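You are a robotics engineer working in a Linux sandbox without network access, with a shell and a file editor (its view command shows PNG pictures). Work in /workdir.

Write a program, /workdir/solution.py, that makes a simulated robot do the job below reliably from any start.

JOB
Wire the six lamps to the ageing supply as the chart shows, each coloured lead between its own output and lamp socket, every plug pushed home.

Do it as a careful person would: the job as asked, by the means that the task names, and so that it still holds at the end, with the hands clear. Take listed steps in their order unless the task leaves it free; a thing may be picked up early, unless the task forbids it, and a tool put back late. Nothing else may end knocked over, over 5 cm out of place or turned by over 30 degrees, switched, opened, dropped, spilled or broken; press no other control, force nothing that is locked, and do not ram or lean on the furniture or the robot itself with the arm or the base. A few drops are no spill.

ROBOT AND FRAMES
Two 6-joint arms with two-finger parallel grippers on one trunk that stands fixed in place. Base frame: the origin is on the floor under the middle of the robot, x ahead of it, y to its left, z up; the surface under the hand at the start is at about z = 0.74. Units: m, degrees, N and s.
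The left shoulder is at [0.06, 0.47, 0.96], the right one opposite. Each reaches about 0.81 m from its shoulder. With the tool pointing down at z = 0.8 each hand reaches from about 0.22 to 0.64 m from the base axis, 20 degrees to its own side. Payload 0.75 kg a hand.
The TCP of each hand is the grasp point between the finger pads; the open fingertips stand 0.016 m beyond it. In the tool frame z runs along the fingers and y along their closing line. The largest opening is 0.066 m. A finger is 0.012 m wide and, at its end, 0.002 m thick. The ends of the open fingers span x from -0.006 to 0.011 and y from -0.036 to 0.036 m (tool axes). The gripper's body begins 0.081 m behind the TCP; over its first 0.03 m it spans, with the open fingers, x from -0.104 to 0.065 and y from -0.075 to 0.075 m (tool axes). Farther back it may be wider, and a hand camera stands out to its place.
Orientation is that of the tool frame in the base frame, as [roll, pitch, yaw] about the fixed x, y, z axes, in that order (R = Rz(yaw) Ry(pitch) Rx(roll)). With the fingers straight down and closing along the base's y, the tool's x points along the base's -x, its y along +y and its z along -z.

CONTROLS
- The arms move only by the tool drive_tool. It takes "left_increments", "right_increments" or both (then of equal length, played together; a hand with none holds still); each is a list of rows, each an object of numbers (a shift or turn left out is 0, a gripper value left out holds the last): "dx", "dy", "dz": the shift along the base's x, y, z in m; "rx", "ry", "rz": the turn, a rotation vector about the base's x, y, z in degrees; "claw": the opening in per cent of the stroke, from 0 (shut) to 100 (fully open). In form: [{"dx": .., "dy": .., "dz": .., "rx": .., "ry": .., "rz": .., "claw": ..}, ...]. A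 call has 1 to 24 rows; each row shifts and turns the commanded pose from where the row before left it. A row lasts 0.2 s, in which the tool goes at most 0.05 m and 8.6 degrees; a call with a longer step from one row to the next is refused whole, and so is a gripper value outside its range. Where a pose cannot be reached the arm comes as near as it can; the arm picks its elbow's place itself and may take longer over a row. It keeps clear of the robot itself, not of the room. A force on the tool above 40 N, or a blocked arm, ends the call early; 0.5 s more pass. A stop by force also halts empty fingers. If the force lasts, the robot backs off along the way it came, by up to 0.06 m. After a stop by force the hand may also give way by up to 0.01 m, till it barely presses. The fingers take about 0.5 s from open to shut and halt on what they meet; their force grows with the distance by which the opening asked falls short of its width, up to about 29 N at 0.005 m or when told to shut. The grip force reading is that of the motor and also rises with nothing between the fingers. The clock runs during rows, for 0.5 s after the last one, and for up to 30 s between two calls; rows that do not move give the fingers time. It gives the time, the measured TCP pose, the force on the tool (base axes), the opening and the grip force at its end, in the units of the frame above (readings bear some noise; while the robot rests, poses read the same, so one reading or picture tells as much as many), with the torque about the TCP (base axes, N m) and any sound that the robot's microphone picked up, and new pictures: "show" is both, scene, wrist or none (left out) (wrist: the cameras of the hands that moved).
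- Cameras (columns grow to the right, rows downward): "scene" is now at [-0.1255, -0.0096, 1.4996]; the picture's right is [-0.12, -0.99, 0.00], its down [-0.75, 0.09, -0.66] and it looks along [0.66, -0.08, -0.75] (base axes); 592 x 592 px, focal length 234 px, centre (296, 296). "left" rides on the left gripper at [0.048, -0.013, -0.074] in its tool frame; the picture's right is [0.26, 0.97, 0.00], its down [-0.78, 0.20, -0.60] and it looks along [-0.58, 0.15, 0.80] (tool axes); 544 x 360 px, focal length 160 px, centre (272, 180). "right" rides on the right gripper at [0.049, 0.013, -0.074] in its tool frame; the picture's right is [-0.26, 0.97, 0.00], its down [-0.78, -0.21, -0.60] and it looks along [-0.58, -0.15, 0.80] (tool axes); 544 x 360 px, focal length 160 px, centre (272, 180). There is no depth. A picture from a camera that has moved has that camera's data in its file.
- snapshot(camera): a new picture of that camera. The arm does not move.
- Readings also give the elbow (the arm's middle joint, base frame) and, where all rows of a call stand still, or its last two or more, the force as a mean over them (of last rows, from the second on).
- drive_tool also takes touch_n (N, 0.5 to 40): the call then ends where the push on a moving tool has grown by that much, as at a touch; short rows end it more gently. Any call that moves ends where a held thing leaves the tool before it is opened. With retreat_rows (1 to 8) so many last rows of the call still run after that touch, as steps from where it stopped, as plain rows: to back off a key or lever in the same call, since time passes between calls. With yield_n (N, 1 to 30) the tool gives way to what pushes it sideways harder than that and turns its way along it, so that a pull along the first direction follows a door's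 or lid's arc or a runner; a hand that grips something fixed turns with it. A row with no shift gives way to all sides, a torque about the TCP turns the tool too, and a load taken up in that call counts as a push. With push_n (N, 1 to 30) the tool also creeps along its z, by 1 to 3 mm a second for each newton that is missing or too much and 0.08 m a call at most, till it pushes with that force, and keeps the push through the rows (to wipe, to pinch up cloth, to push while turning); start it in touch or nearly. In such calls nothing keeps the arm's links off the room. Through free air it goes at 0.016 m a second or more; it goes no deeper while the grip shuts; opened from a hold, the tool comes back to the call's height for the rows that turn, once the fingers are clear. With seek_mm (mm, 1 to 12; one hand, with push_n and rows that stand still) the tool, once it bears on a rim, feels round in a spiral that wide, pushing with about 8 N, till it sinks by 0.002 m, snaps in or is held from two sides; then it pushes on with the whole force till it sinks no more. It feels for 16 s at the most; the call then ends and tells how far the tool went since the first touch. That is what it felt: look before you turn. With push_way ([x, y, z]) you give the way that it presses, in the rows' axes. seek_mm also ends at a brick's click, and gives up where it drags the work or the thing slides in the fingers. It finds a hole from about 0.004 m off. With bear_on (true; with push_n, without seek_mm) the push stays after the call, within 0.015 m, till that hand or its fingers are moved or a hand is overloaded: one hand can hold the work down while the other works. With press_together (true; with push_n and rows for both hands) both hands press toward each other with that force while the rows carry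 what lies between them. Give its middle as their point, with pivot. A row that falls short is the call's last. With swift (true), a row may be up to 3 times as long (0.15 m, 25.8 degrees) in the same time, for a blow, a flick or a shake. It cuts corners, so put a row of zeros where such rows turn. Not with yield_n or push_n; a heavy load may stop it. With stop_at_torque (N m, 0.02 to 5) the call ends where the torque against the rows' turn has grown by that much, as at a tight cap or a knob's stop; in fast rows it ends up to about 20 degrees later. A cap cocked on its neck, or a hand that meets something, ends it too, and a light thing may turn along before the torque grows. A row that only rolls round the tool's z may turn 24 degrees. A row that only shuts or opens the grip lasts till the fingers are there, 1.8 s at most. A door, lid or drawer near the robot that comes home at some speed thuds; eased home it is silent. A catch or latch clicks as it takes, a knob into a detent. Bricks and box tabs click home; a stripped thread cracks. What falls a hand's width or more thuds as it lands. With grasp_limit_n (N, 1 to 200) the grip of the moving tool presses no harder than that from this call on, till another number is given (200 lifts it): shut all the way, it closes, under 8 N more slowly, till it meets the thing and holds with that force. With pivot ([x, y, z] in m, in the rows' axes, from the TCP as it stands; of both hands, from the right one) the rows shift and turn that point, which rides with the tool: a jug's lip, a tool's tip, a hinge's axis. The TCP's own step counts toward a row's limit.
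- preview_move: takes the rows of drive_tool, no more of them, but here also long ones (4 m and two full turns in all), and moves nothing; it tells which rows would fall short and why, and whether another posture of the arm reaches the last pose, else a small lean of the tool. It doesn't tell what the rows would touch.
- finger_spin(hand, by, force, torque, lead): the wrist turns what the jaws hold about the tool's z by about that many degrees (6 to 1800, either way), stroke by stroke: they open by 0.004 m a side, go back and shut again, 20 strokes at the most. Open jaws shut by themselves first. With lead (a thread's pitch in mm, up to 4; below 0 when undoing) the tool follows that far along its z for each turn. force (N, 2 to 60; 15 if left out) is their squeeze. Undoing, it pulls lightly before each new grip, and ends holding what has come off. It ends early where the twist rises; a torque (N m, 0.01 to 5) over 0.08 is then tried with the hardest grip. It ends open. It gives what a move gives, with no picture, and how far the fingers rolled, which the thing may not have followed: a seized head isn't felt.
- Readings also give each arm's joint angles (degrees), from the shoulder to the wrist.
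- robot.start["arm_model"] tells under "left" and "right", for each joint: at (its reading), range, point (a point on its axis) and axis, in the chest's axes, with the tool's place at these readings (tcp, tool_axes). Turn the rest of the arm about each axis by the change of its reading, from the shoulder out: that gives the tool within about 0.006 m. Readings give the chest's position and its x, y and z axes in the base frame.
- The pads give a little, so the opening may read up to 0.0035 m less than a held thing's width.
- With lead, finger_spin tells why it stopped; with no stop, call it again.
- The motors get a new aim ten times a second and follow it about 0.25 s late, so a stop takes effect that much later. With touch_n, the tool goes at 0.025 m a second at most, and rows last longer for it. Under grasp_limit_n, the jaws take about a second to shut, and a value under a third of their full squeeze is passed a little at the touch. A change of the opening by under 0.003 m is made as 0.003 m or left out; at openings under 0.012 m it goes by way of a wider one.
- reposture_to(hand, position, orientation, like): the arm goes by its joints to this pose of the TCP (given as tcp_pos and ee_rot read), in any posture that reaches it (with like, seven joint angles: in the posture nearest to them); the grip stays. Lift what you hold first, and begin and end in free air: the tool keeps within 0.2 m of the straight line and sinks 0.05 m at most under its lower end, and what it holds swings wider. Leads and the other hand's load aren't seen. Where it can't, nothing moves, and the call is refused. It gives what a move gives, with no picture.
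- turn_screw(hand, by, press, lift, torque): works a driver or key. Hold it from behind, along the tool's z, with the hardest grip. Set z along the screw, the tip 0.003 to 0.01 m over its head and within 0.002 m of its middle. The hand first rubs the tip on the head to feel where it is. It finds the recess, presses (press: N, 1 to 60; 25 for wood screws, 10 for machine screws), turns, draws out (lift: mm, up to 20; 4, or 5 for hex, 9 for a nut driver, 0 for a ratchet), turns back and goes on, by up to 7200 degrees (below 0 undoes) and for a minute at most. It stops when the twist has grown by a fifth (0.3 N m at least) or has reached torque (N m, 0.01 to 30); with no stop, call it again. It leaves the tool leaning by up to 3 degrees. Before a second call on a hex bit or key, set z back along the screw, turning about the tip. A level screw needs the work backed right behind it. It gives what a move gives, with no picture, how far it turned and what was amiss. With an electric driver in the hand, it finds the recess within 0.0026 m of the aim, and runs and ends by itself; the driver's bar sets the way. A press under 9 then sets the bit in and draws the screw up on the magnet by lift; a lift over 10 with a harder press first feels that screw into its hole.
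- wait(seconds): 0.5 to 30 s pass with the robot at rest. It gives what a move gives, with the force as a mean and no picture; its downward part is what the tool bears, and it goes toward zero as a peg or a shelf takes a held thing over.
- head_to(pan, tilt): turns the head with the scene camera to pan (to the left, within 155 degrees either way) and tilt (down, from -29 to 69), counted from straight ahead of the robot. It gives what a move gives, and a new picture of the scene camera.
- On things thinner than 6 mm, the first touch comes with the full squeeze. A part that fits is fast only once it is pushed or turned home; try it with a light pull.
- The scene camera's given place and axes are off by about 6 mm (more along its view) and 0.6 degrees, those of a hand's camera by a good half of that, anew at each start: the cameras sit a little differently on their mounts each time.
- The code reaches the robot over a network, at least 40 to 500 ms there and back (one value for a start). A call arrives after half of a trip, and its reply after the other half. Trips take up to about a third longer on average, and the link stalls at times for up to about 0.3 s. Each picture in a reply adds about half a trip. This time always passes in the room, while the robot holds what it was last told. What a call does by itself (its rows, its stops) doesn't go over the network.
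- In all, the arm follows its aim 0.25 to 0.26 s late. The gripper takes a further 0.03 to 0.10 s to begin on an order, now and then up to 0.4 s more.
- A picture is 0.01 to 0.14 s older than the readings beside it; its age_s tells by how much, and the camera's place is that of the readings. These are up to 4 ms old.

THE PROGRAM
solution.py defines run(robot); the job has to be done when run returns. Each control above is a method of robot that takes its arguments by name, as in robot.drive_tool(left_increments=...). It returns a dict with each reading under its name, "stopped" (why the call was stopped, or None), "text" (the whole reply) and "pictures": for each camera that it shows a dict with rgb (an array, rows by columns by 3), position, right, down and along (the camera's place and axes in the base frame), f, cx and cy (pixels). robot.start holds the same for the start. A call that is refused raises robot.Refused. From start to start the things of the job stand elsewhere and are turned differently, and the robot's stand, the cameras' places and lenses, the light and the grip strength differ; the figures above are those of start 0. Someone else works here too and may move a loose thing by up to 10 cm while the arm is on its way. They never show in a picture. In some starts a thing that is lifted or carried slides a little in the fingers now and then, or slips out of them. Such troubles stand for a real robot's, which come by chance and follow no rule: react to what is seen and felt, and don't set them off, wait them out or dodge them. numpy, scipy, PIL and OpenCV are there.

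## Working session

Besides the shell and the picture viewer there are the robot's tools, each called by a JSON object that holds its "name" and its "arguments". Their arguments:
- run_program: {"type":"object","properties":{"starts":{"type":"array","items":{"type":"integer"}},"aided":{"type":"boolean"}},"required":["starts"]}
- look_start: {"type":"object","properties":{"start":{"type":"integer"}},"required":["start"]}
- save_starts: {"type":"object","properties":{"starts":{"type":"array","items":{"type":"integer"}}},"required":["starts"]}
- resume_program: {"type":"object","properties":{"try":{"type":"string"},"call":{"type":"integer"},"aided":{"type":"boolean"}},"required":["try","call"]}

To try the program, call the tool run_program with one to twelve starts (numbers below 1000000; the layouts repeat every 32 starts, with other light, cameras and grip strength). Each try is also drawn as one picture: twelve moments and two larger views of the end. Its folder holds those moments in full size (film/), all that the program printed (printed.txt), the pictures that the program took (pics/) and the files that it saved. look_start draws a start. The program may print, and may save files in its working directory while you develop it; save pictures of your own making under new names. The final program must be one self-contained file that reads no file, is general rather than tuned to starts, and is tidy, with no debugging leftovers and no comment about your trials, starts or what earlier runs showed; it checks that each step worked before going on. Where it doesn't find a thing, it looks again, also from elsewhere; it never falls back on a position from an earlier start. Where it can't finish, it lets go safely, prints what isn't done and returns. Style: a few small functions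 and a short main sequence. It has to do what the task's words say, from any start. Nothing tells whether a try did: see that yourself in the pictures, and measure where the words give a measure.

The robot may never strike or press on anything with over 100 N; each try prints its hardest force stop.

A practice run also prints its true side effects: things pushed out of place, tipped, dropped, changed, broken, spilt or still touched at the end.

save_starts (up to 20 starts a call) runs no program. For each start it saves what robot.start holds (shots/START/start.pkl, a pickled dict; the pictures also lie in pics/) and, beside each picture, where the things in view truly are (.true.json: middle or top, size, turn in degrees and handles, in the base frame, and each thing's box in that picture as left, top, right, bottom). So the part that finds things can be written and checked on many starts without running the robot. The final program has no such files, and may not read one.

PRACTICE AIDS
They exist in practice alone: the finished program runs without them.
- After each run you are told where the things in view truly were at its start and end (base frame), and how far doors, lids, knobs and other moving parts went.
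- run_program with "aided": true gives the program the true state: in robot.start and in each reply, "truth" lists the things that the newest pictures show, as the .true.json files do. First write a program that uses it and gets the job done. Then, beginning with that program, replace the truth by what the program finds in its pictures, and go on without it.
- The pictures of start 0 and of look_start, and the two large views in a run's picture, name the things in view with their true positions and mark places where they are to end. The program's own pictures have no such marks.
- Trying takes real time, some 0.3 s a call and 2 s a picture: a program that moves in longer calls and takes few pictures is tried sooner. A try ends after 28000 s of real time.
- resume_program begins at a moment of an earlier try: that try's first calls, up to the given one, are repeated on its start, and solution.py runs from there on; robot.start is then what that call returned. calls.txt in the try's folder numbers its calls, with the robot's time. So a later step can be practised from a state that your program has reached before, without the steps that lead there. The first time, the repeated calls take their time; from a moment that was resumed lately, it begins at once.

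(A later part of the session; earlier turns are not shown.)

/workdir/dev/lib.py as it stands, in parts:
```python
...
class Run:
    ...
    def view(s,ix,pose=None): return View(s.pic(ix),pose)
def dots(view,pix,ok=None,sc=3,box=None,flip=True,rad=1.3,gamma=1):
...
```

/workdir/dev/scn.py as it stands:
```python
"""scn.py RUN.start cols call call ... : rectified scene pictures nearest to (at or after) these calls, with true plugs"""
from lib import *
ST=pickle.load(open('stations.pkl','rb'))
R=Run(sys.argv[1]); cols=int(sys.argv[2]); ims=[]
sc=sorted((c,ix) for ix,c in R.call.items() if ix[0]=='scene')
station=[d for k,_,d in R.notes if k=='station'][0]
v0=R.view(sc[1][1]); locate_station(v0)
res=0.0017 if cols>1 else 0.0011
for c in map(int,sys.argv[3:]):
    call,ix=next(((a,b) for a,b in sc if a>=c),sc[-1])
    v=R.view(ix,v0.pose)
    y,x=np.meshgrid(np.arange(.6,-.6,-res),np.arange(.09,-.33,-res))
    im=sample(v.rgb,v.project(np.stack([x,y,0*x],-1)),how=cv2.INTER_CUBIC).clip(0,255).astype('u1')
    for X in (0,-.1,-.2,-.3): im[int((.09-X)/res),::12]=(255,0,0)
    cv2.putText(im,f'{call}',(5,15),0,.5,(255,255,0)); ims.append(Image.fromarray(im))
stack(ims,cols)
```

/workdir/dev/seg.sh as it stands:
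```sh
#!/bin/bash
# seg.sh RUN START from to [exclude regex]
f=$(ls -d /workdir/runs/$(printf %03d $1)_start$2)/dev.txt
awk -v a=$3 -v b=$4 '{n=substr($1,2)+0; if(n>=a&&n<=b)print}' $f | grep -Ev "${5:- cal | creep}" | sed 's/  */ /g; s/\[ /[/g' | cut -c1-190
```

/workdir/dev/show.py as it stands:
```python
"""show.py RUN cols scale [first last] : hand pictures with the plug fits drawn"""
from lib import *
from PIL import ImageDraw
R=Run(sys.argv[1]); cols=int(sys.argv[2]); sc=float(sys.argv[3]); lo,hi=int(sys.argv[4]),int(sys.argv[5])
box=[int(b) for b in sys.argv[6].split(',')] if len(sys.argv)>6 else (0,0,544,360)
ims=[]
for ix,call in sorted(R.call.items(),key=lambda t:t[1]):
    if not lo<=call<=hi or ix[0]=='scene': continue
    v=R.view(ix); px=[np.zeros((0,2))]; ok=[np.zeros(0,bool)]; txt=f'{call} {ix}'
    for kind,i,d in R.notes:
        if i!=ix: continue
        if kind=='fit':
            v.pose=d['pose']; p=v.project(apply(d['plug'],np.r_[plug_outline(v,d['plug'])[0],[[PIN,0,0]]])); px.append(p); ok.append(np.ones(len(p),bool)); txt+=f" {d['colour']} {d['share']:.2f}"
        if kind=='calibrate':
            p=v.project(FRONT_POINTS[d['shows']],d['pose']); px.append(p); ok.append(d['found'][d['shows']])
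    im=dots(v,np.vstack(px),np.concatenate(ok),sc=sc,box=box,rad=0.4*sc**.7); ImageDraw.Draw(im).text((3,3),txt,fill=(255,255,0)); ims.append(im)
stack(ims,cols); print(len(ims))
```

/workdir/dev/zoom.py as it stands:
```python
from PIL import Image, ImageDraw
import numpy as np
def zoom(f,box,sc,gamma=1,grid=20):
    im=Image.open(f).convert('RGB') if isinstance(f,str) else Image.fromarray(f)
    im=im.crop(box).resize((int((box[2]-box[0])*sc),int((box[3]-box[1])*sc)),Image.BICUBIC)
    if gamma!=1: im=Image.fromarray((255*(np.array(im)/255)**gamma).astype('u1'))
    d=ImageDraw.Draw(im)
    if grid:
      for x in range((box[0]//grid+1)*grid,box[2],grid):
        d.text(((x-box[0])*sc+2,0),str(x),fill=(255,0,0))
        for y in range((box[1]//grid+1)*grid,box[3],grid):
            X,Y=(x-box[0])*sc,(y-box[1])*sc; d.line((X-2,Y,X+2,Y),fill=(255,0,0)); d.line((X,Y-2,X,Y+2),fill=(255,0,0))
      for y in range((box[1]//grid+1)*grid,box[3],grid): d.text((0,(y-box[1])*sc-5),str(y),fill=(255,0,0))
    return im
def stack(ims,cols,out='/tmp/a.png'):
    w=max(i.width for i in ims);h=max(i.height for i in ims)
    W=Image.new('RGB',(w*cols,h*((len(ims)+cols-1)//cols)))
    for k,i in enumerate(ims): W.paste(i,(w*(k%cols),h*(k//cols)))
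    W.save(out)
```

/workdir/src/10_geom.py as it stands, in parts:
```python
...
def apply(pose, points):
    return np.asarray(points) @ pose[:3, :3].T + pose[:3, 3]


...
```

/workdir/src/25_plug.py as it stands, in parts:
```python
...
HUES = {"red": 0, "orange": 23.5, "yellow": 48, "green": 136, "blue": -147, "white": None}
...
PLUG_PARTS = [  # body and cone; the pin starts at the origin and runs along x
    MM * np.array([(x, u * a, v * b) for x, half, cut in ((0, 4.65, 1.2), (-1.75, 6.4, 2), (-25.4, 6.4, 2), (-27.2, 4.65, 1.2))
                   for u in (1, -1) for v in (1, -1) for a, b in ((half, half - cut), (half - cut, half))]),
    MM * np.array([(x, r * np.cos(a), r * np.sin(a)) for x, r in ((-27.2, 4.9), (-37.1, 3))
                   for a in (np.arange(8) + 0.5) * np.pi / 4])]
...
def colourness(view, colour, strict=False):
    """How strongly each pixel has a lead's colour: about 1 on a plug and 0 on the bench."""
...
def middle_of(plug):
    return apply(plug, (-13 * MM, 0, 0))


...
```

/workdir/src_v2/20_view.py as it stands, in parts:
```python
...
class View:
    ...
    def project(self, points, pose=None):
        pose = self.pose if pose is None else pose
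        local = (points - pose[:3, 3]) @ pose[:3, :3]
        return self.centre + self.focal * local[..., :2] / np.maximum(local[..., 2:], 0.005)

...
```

View /tmp/a.png

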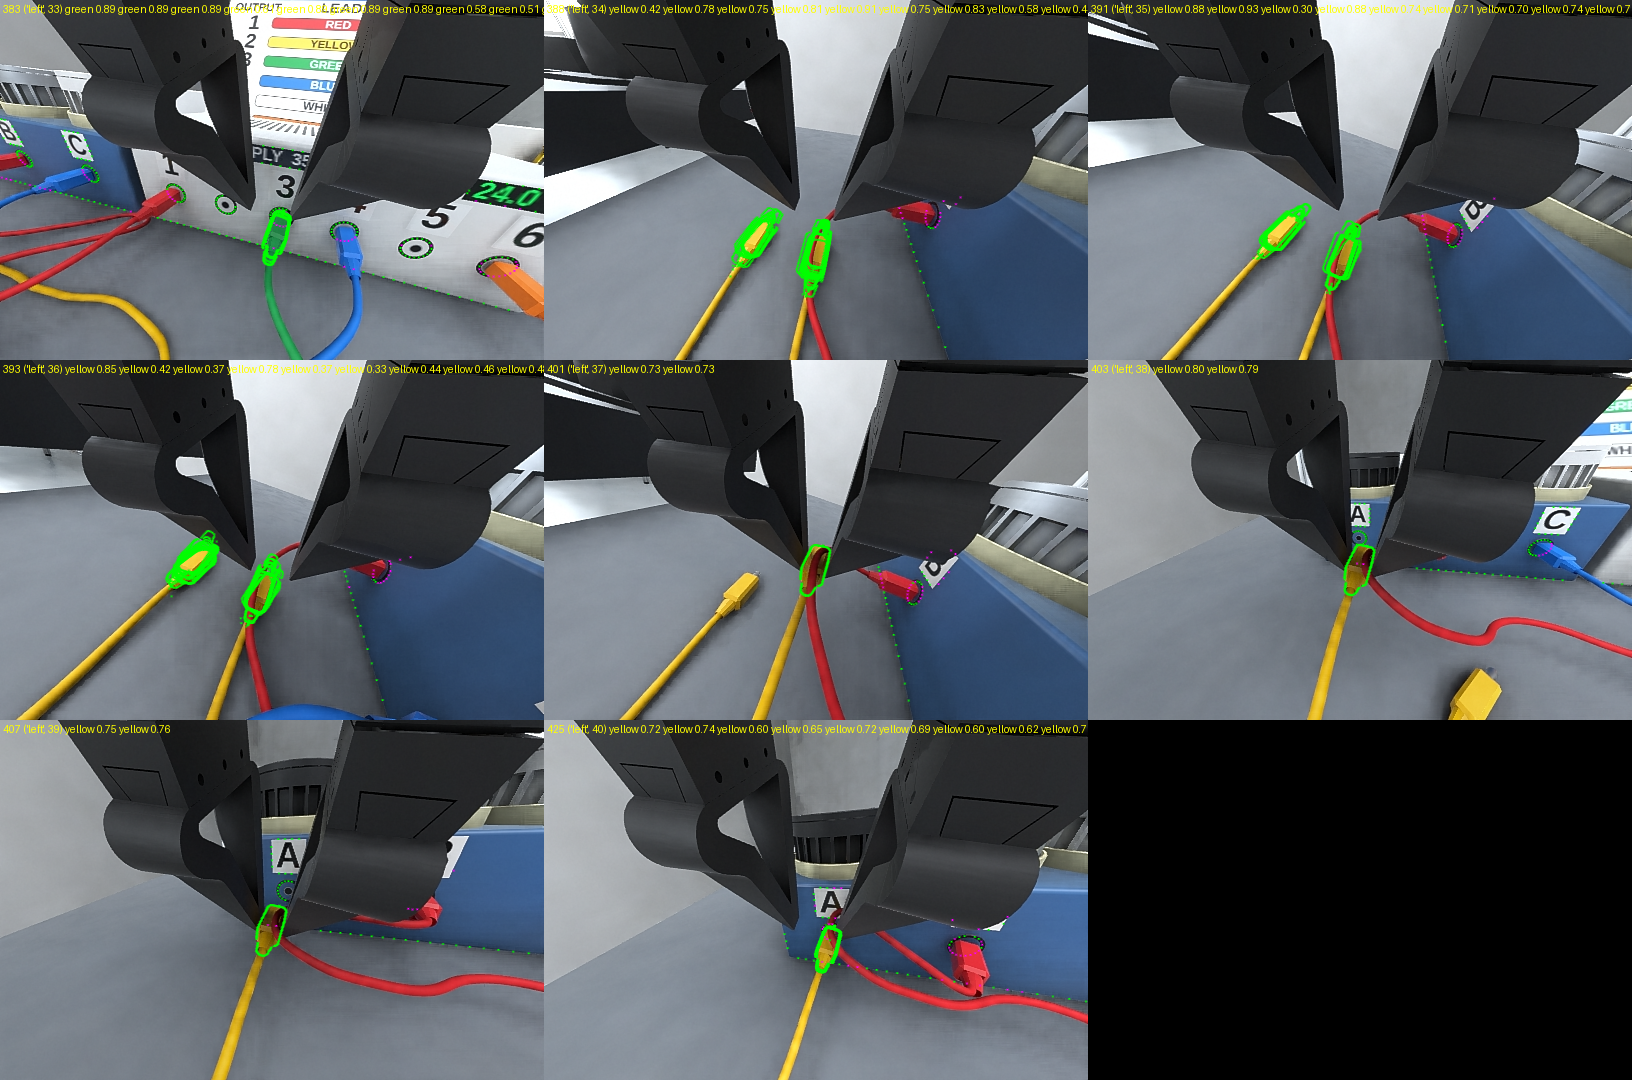

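```bash
cd /workdir/dev; cat > trv.py <<'EOF'
"""trv.py RUN.start cols scale call... : traces drawn on their two views (nearest trace at or after each call)"""
from lib import *
from PIL import ImageDraw
R=Run(sys.argv[1]); cols=int(sys.argv[2]); sc=float(sys.argv[3]); ims=[]
tr=[(R.call[ix],ix,d) for k,ix,d in R.notes if k=='trace']
for c in map(int,sys.argv[4:]):
    call,ix,d=min(tr,key=lambda t:abs(t[0]-c))
    for k,pose in enumerate(d['poses']):
        v=R.view((ix[0],ix[1]-len(d['poses'])+1+k),pose)
        im=dots(v,v.project(d['path'][::2]),sc=sc,rad=0.9*sc**.7); ImageDraw.Draw(im).text((3,3),f"{call} {d['colour']} {len(d['path'])}",fill=(255,255,0)); ims.append(im)
stack(ims,cols)
EOF
./seg.sh 19 29 195 235; python3 scn.py 19.29 2 0 140 195 700 741 762; cp /tmp/a.png /tmp/b.png; python3 trv.py 19.29 2 1.3 205 762
```

```text
[195] pushed 9 [-0.1 320. 40.3 11. 1.7 -0.1] [-9.5 3.7 3.8] snap
[198] seated B [-0.1 0.3 0.3 18. -0.5 1. ] 0.9
[200] ===== red 1 1 0
[200] found red 0.53[-29 337 7] 0.51[-216 320 -172] 0.51[-267 320 -180] 0.42[-151 333 15]
[205] tug left [-199.7 315.2 2.5 -0. -0. -172.5] (0, 27, 0) 34 50 [-273.98 313.24 2.5 ]
[215] closed [2.58 -0.85 -0.32] 0.0002 [-4.8 0.9 3.4]
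[215] TROUBLE the fingers hold 0 mm
[219] ===== red 1 2 1
[219] found red 0.56[-218 318 -172] 0.49[-19 339 7] 0.48[-267 320 -180] 0.44[-180 318 -165]
[224] tug left [-209.2 313.3 2.5 -0. -0. -175. ] (0, 27, 0) 36 50 [-273.78 310.24 2.5 ]
[234] closed [0.33 -0.2 0.02] 0.0002 [-3.4 2.4 11.3]
[234] TROUBLE the fingers hold 0 mm
```

View /tmp/b.png

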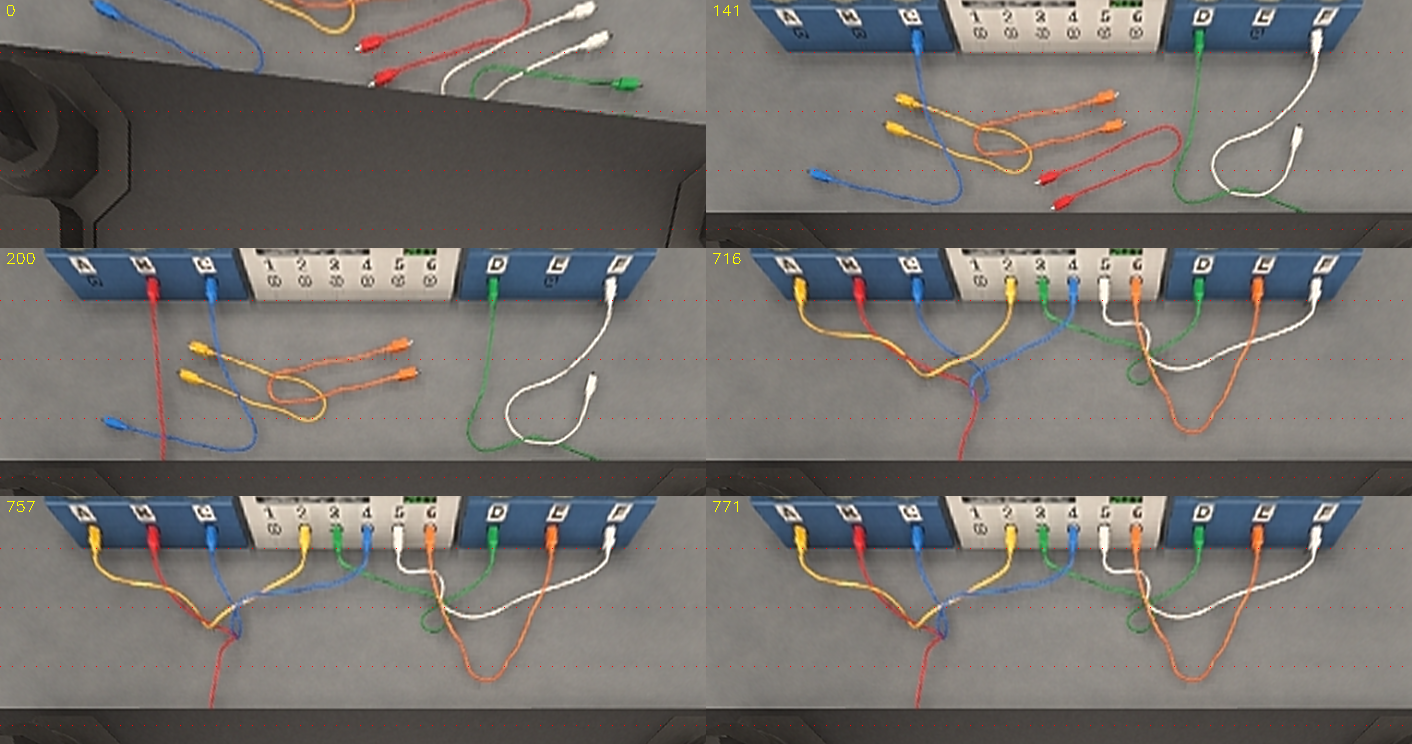

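View /tmp/a.png

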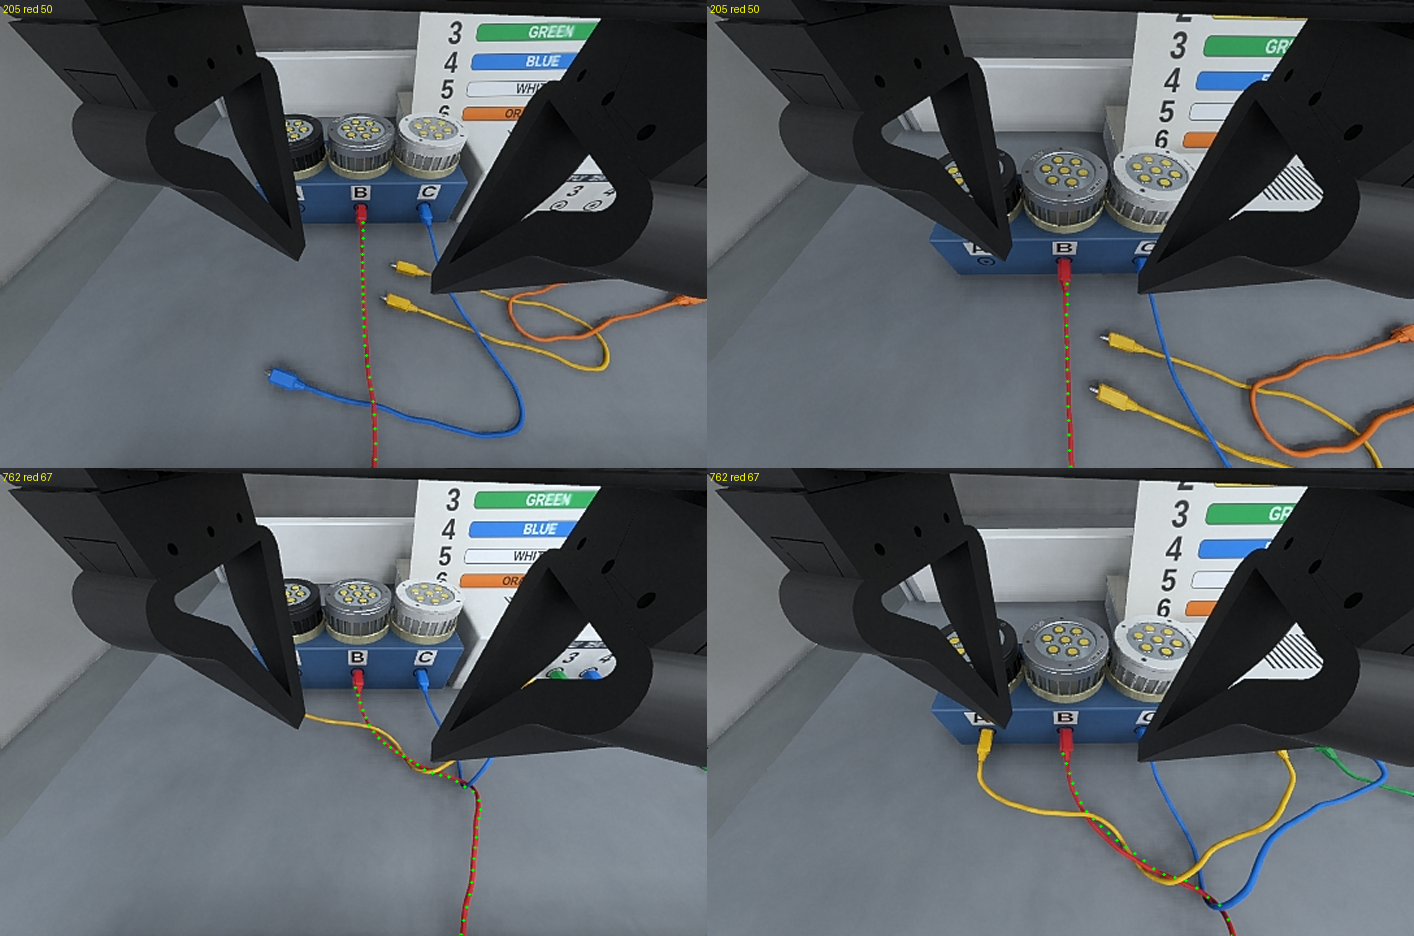

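```bash
cd /workdir/dev; ./seg.sh 19 14 145 190 ' cal | creep| push '; python3 scn.py 19.14 2 10 80 145 228 ; cp /tmp/a.png /tmp/b.png; python3 show.py 19.14 4 0.75 148 200
```

```text
[147] pushed 15 [1.2 125. 39.2 0.4 -0.5 -1.1] [-4.2 2.4 -0.5] snap
[150] seated 1 [0.2 -0. -0.3 1.8 0.7 -0.2] 0.96
[152] ===== blue C 0 0
[152] found blue 1.05[-98 315 45] 0.78[-79 299 60] 0.49[-267 142 -112] 0.47[-202 148 30]
[152] pick left (0, 27, 0) True [-79.5 299.3 6.5 0. 0. 60. ]
[155] sight 0.81[-100.3 313.2 5.9 -5.8 -2. 43.9] 0.69[-72.8 301.4 6.6 4. 5.8 52.3]
[157] sight 0.83[-99.9 313.1 6.1 -4.7 -1.8 44.1] 0.75[-71.6 301.8 6.3 -0.1 -0.6 51.6]
[157] high False
[163] closed [1.04 -2.54 0.56] 0.0118 [-3.4 4.1 3.4]
[165] held [-1.4 0.4 1.1 -0.4 -5. -0.1] 0.57 at [-74.7 307.8 56.2 3.5 -3.9 52.3]
[167] held [-1. 0.6 1. -0.4 -3.7 1.1] 0.59 at [-70.2 247.2 54. 0.1 2.8 3.9]
[171] held [-1.1 0.5 0.7 0.2 -1.9 0.8] 0.56 at [-33.7 221.5 40. 0.2 1.5 -0.5]
[186] pushed 12 [0.1 226.2 40.1 -0.2 1.9 -0.9] [-9. 13.5 3.5] popsnap
[186] touch
[188] held [-1.3 0.7 0.9 0.1 -2.6 1.1] 0.49 at [-73.4 201.2 42.3 -1.2 0.7 -4.1]
10
```

View /tmp/b.png

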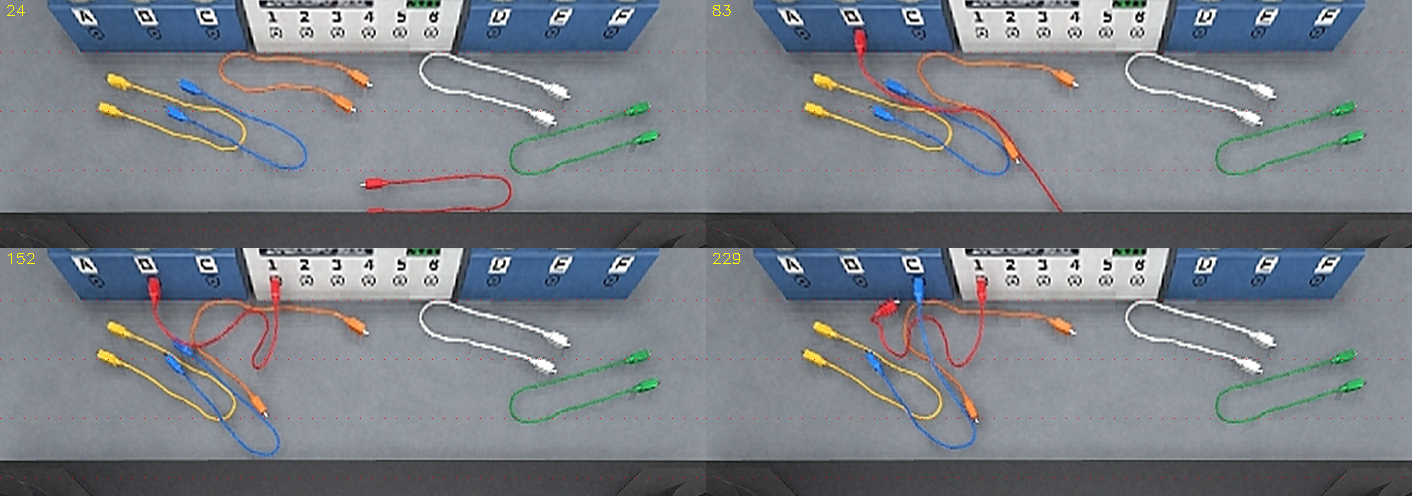

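View /tmp/a.png

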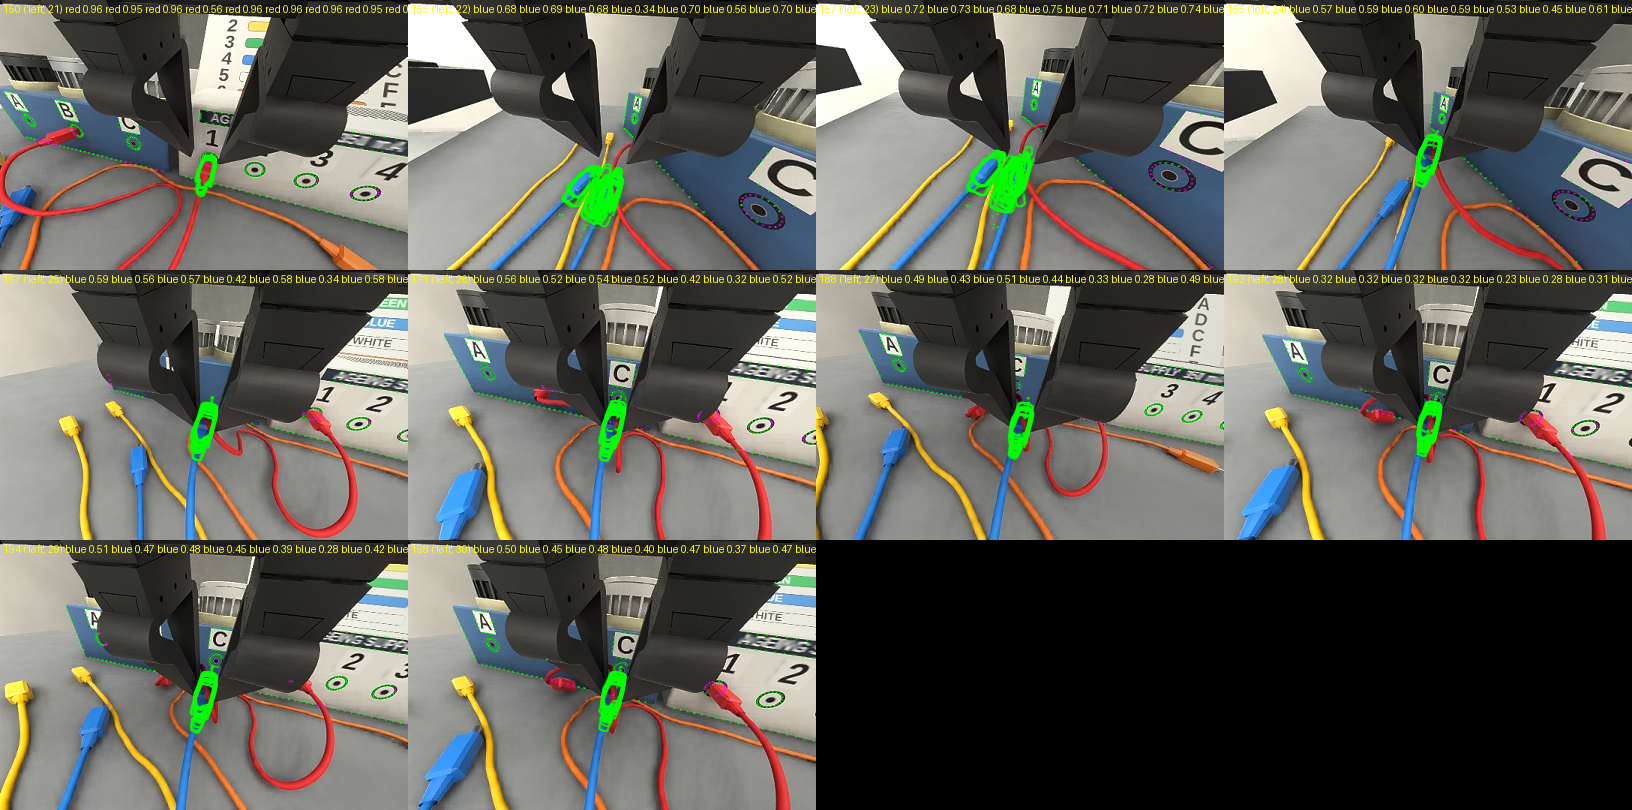

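```bash
cd /workdir/dev; for a in "13 466 490" "13 990 1010" "23 345 366" "23 988 1006" "14 700 718"; do ./seg.sh 19 $a ' cal | creep| push '; done; python3 scn.py 19.13 2 10 215 245 310 440 467 548 990; cp /tmp/a.png /tmp/b.png; python3 scn.py 19.23 2 10 215 240 345 430 905 988 1030
```

```text
[469] ===== yellow A 3 2
[469] found yellow 1.13[-90 419 45] 1.02[-87 -70 -97] 0.57[-122 281 -82] 0.55[-137 363 -127]
[474] tug left [-83.7 24.1 2.5 -0. -0. -95. ] (0, 27, 12) 89 109 [-87.7 -70.89 6.5 ]
[485] closed [0.15 0.76 -1.64] 0.003 [-2.4 2.7 3.1]
[485] tug by [-16.29 200. 0. ]
[991] ===== red B 6 2
[991] found red 1.10[-100 405 22] 1.04[-49 81 15] 0.60[-157 375 -150] 0.47[-170 54 -45]
[996] tug left [-103.3 71.4 2.5 0. 0. 10.6] (0, 27, 0) 97 109 [-49.44 81.36 6.5 ]
[1007] closed [0.19 -0.95 -0.23] 0.0041 [-1. 0.9 2.5]
[1007] tug by [-56.67 200. 0. ]
[346] ===== orange 6 5 0
[346] found orange 1.09[-49 103 37] 0.75[-69 282 -135] 0.60[-100 66 -142] 0.46[-71 -235 105]
[351] tug left [-85.4 83.2 2.5 0. 0. 27.5] (0, 27, 0) 91 103 [-51.98 114.78 2.5 ]
[362] closed [-0.57 0.32 -0.58] 0.0031 [-4.2 2. 10.3]
[362] tug by [-94.56 -100. 0. ]
[363] TROUBLE stopped in row 10 (left hand): the arm was blocked; the commanded pose is now the measured one
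[988] ===== orange 6 12 3
[988] found orange 0.86[-18 -43 90] 0.54[1 -33 52] 0.51[-25 -332 7] 0.45[-96 -341 -172]
[993] tug right [-21.5 -121.5 2.5 0. 0. 66.9] (-40, 27, 0) 75 95 [-13.02 -34.23 2.5 ]
[1003] closed [-1.28 -0.81 -1.19] 0.0017 [-2.5 -2.6 5. ]
[1003] tug by [-158.47 -20. 0. ]
[700] ===== red B 6 1
[700] found red 1.02[-7 316 -15] 0.57[-91 269 -150] 0.56[-64 133 -30] 0.56[-78 184 -165]
[705] tug left [-76.7 243.4 2.5 0. 0. 175. ] (180, 27, 0) 59 103 [-39.18 325.47 2.5 ]
[715] closed [-0.73 0.4 -0.9 ] 0.0023 [-5.9 7.1 7. ]
[715] tug by [-123.27 -180. 0. ]
```

View /tmp/b.png

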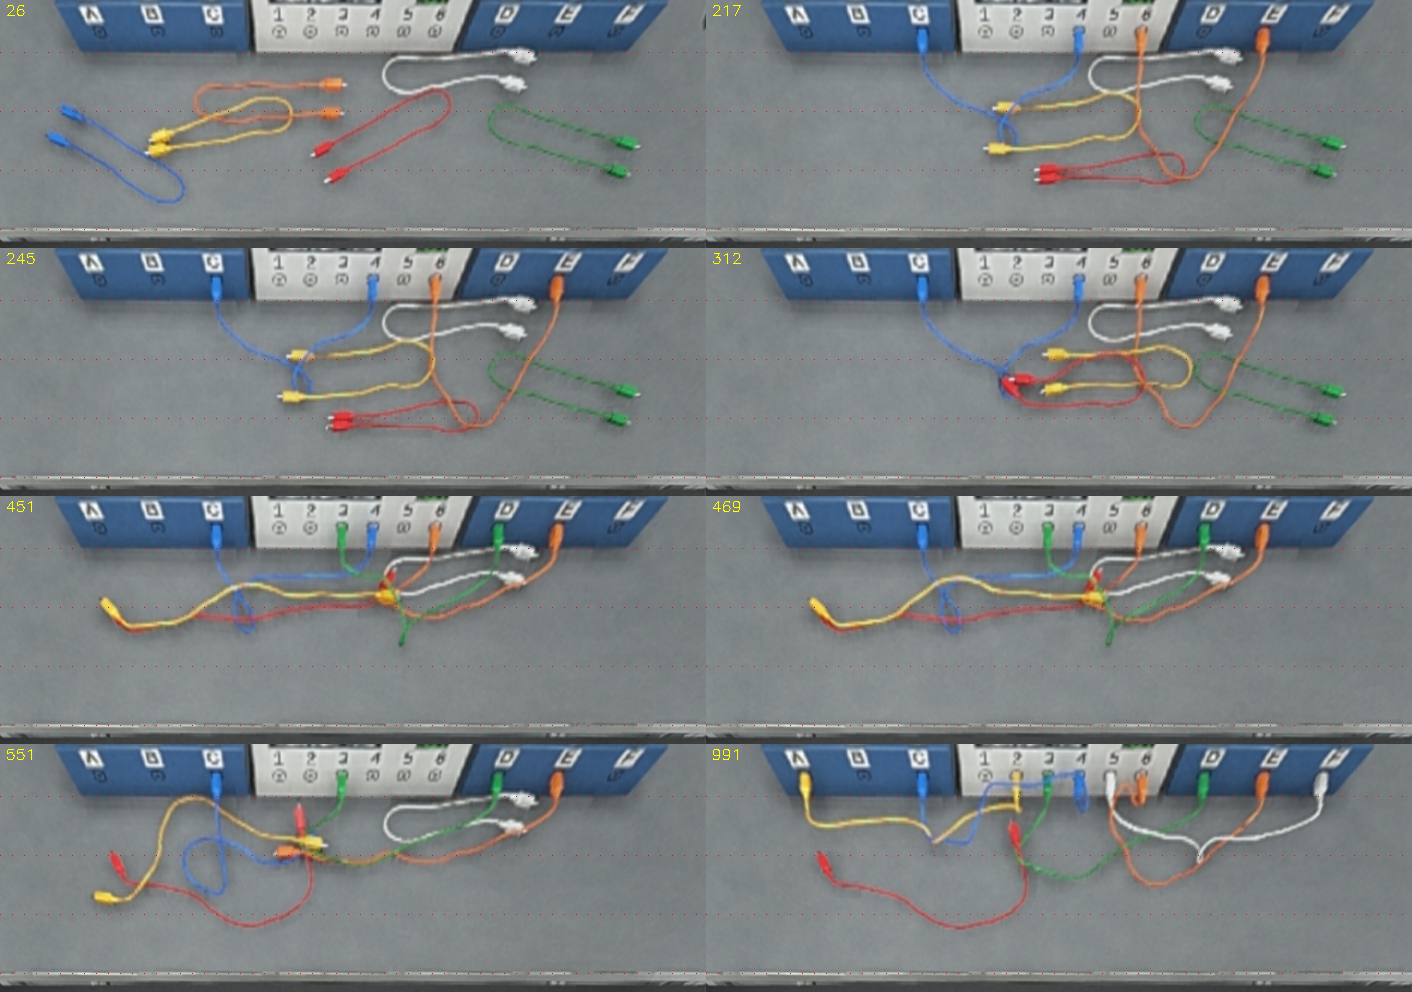

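View /tmp/a.png

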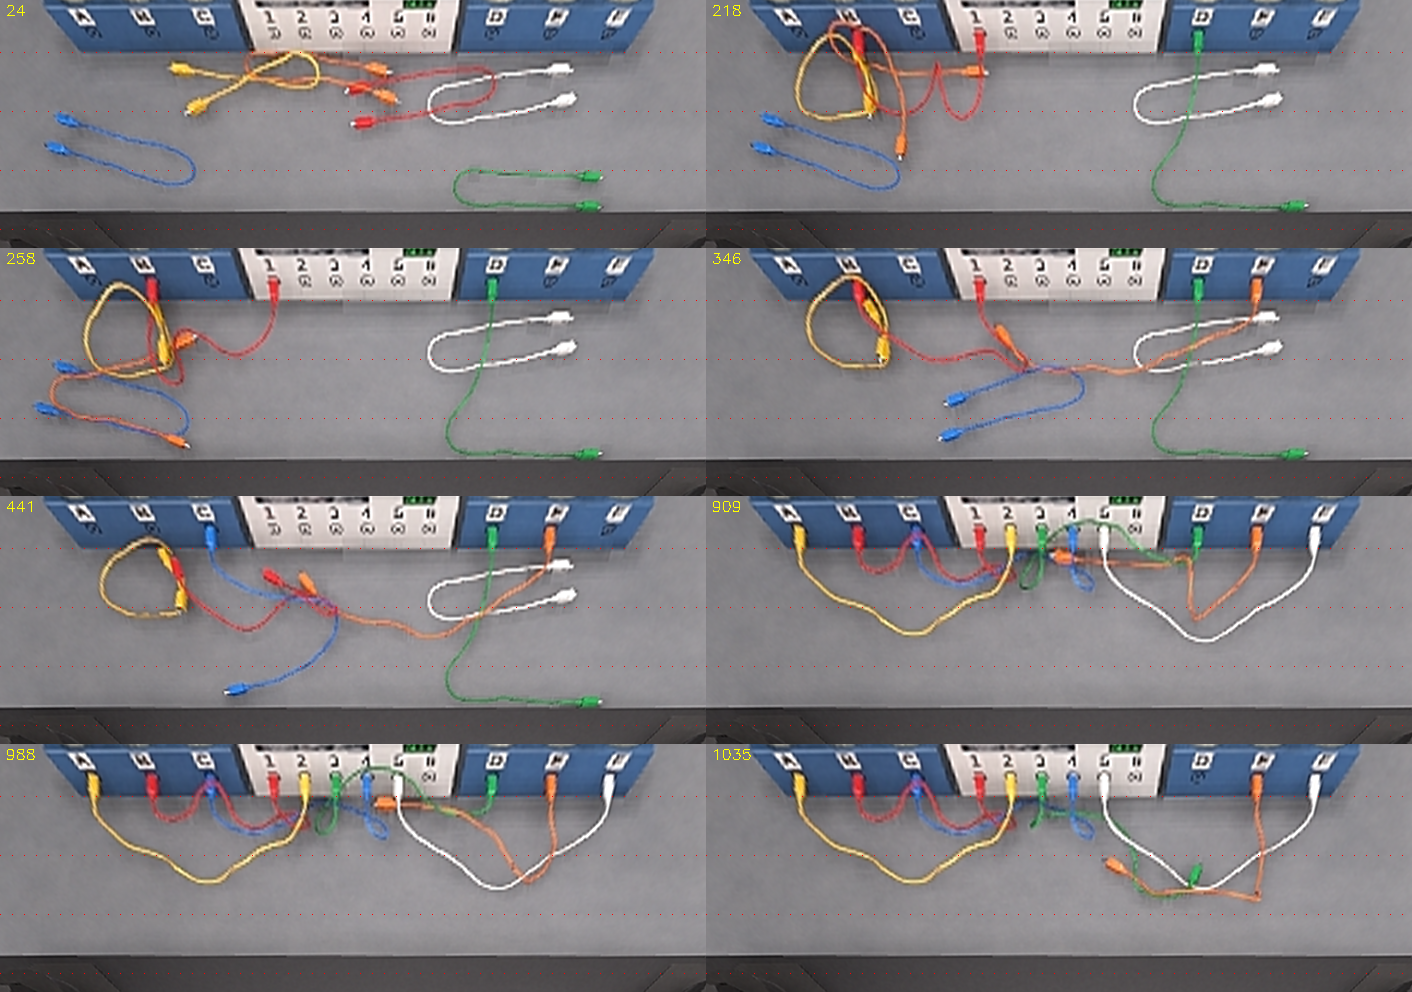

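```bash
cd /workdir/dev; cat t20.py; python3 t20.py 0 1 2 3 4 5 6 7 8 9 10 11 12 13 14 15; cp /tmp/a.png /tmp/b.png;  python3 t20.py 16 17 18 19 20 21 22 23 24 25 26 27 28 29 30 31
```

```text
from lib import *
ST=pickle.load(open('stations.pkl','rb')); ims=[]
res=.0023
for n in map(int,sys.argv[1:]):
    st=pickle.load(open(f'/workdir/shots/{n}/start.pkl','rb'))
    v=View(st['pictures']['scene'],ST[n][1])
    y,x=np.meshgrid(np.arange(.6,-.6,-res),np.arange(.02,-.32,-res))
    im=sample(v.rgb,v.project(np.stack([x,y,0*x],-1)),how=cv2.INTER_CUBIC).clip(0,255).astype('u1')
    cv2.putText(im,f'{n}',(5,15),0,.5,(255,255,0)); ims.append(Image.fromarray(im))
stack(ims,3)
```

View /tmp/b.png

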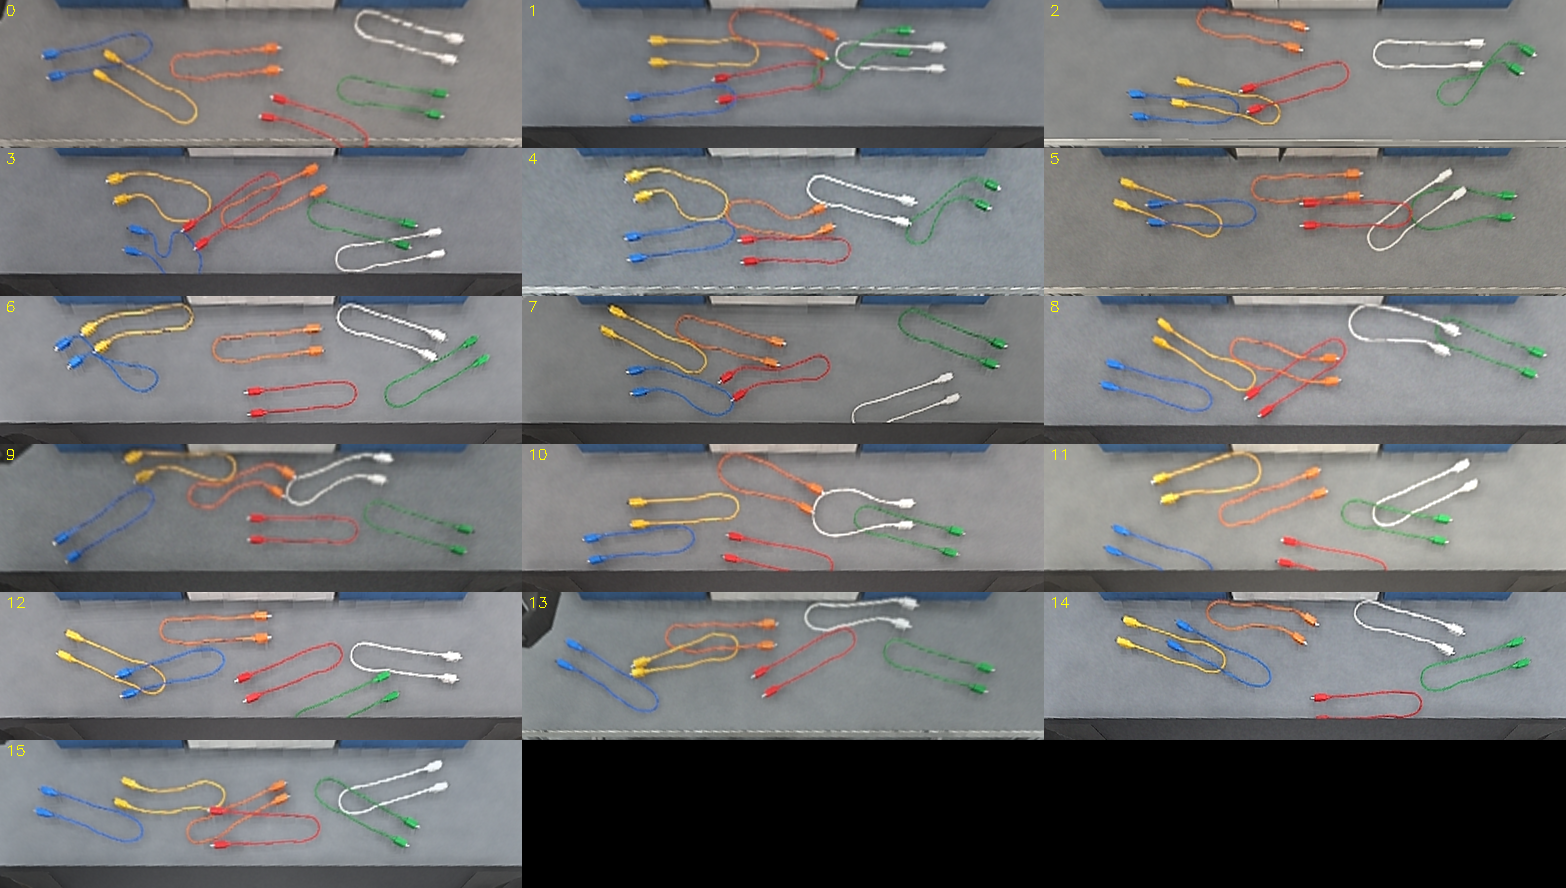

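View /tmp/a.png

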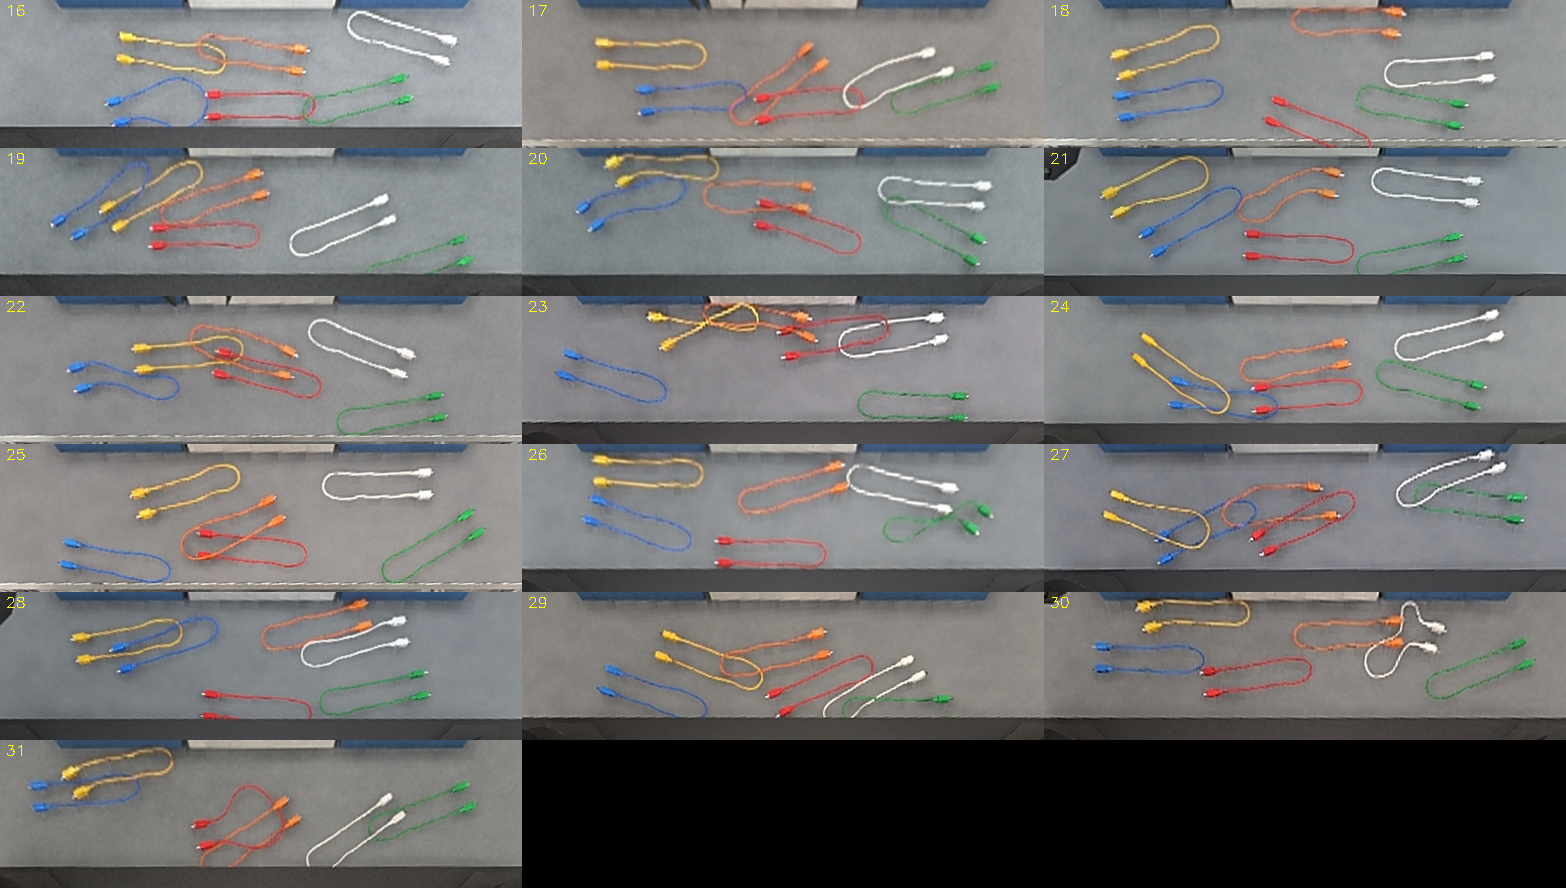

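```bash
cd /workdir/dev; cat > t30.py <<'EOF'
"""t30.py RUN... : picks with foreign colour near the held plug: before grip, after lift, next held view"""
from lib import *
from PIL import ImageDraw
rows=[]; total=0
for name in sys.argv[1:]:
    R=Run(name)
    held=[(ix,d) for k,ix,d in R.notes if k=='held']
    cal={ix:d for k,ix,d in R.notes if k=='calibrate'}
    for n,(ix,d) in enumerate(held):
        prev=(ix[0],ix[1]-1)
        if n and held[n-1][0]==prev: continue
        total+=1
        v=R.view(ix,cal[ix]['pose'])
        m=np.zeros(v.hidden.shape,'u1')
        for part in PLUG_PARTS: cv2.fillConvexPoly(m,cv2.convexHull(v.project(apply(d['plug'],part)).astype(np.int32)),1)
        f=np.max([colourness(v,c,strict=True) for c in HUES if c!=d['colour']],0)
        inside=(f>0.5)[cv2.erode(m,np.ones((3,3)))>0].sum(); near=(f>0.5)[(cv2.dilate(m,np.ones((15,15)))>0)&(m==0)].sum()
        if inside+near<40: continue
        nxt=held[n+1][0] if n+1<len(held) and held[n+1][0]==(ix[0],ix[1]+1) else ix
        c=v.project(middle_of(d['plug'])); ims=[]
        for j in (prev,ix,nxt):
            w=R.view(j); cc=c+([0,-15] if j==prev else [0,0])
            ims.append(np.array(dots(w,np.zeros((0,2)),sc=1.3,box=(cc[0]-45,cc[1]-65,cc[0]+45,cc[1]+45)).resize((117,143))))
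        im=Image.fromarray(np.hstack(ims+[np.zeros((143,6,3),'u1')])); ImageDraw.Draw(im).text((3,3),f"{name}@{R.call[ix]} {d['colour']} in{inside} nr{near} w{d['opening']*1000:.1f}",fill=(255,255,0)); rows.append(im)
print(total,len(rows)); stack(rows[:32],4); import shutil; shutil.copy('/tmp/a.png','/tmp/b.png')
if len(rows)>32: stack(rows[32:64],4)
EOF
python3 t30.py 19.1 19.13 19.14 19.23 19.29 19.30
```

```text
95 31
```

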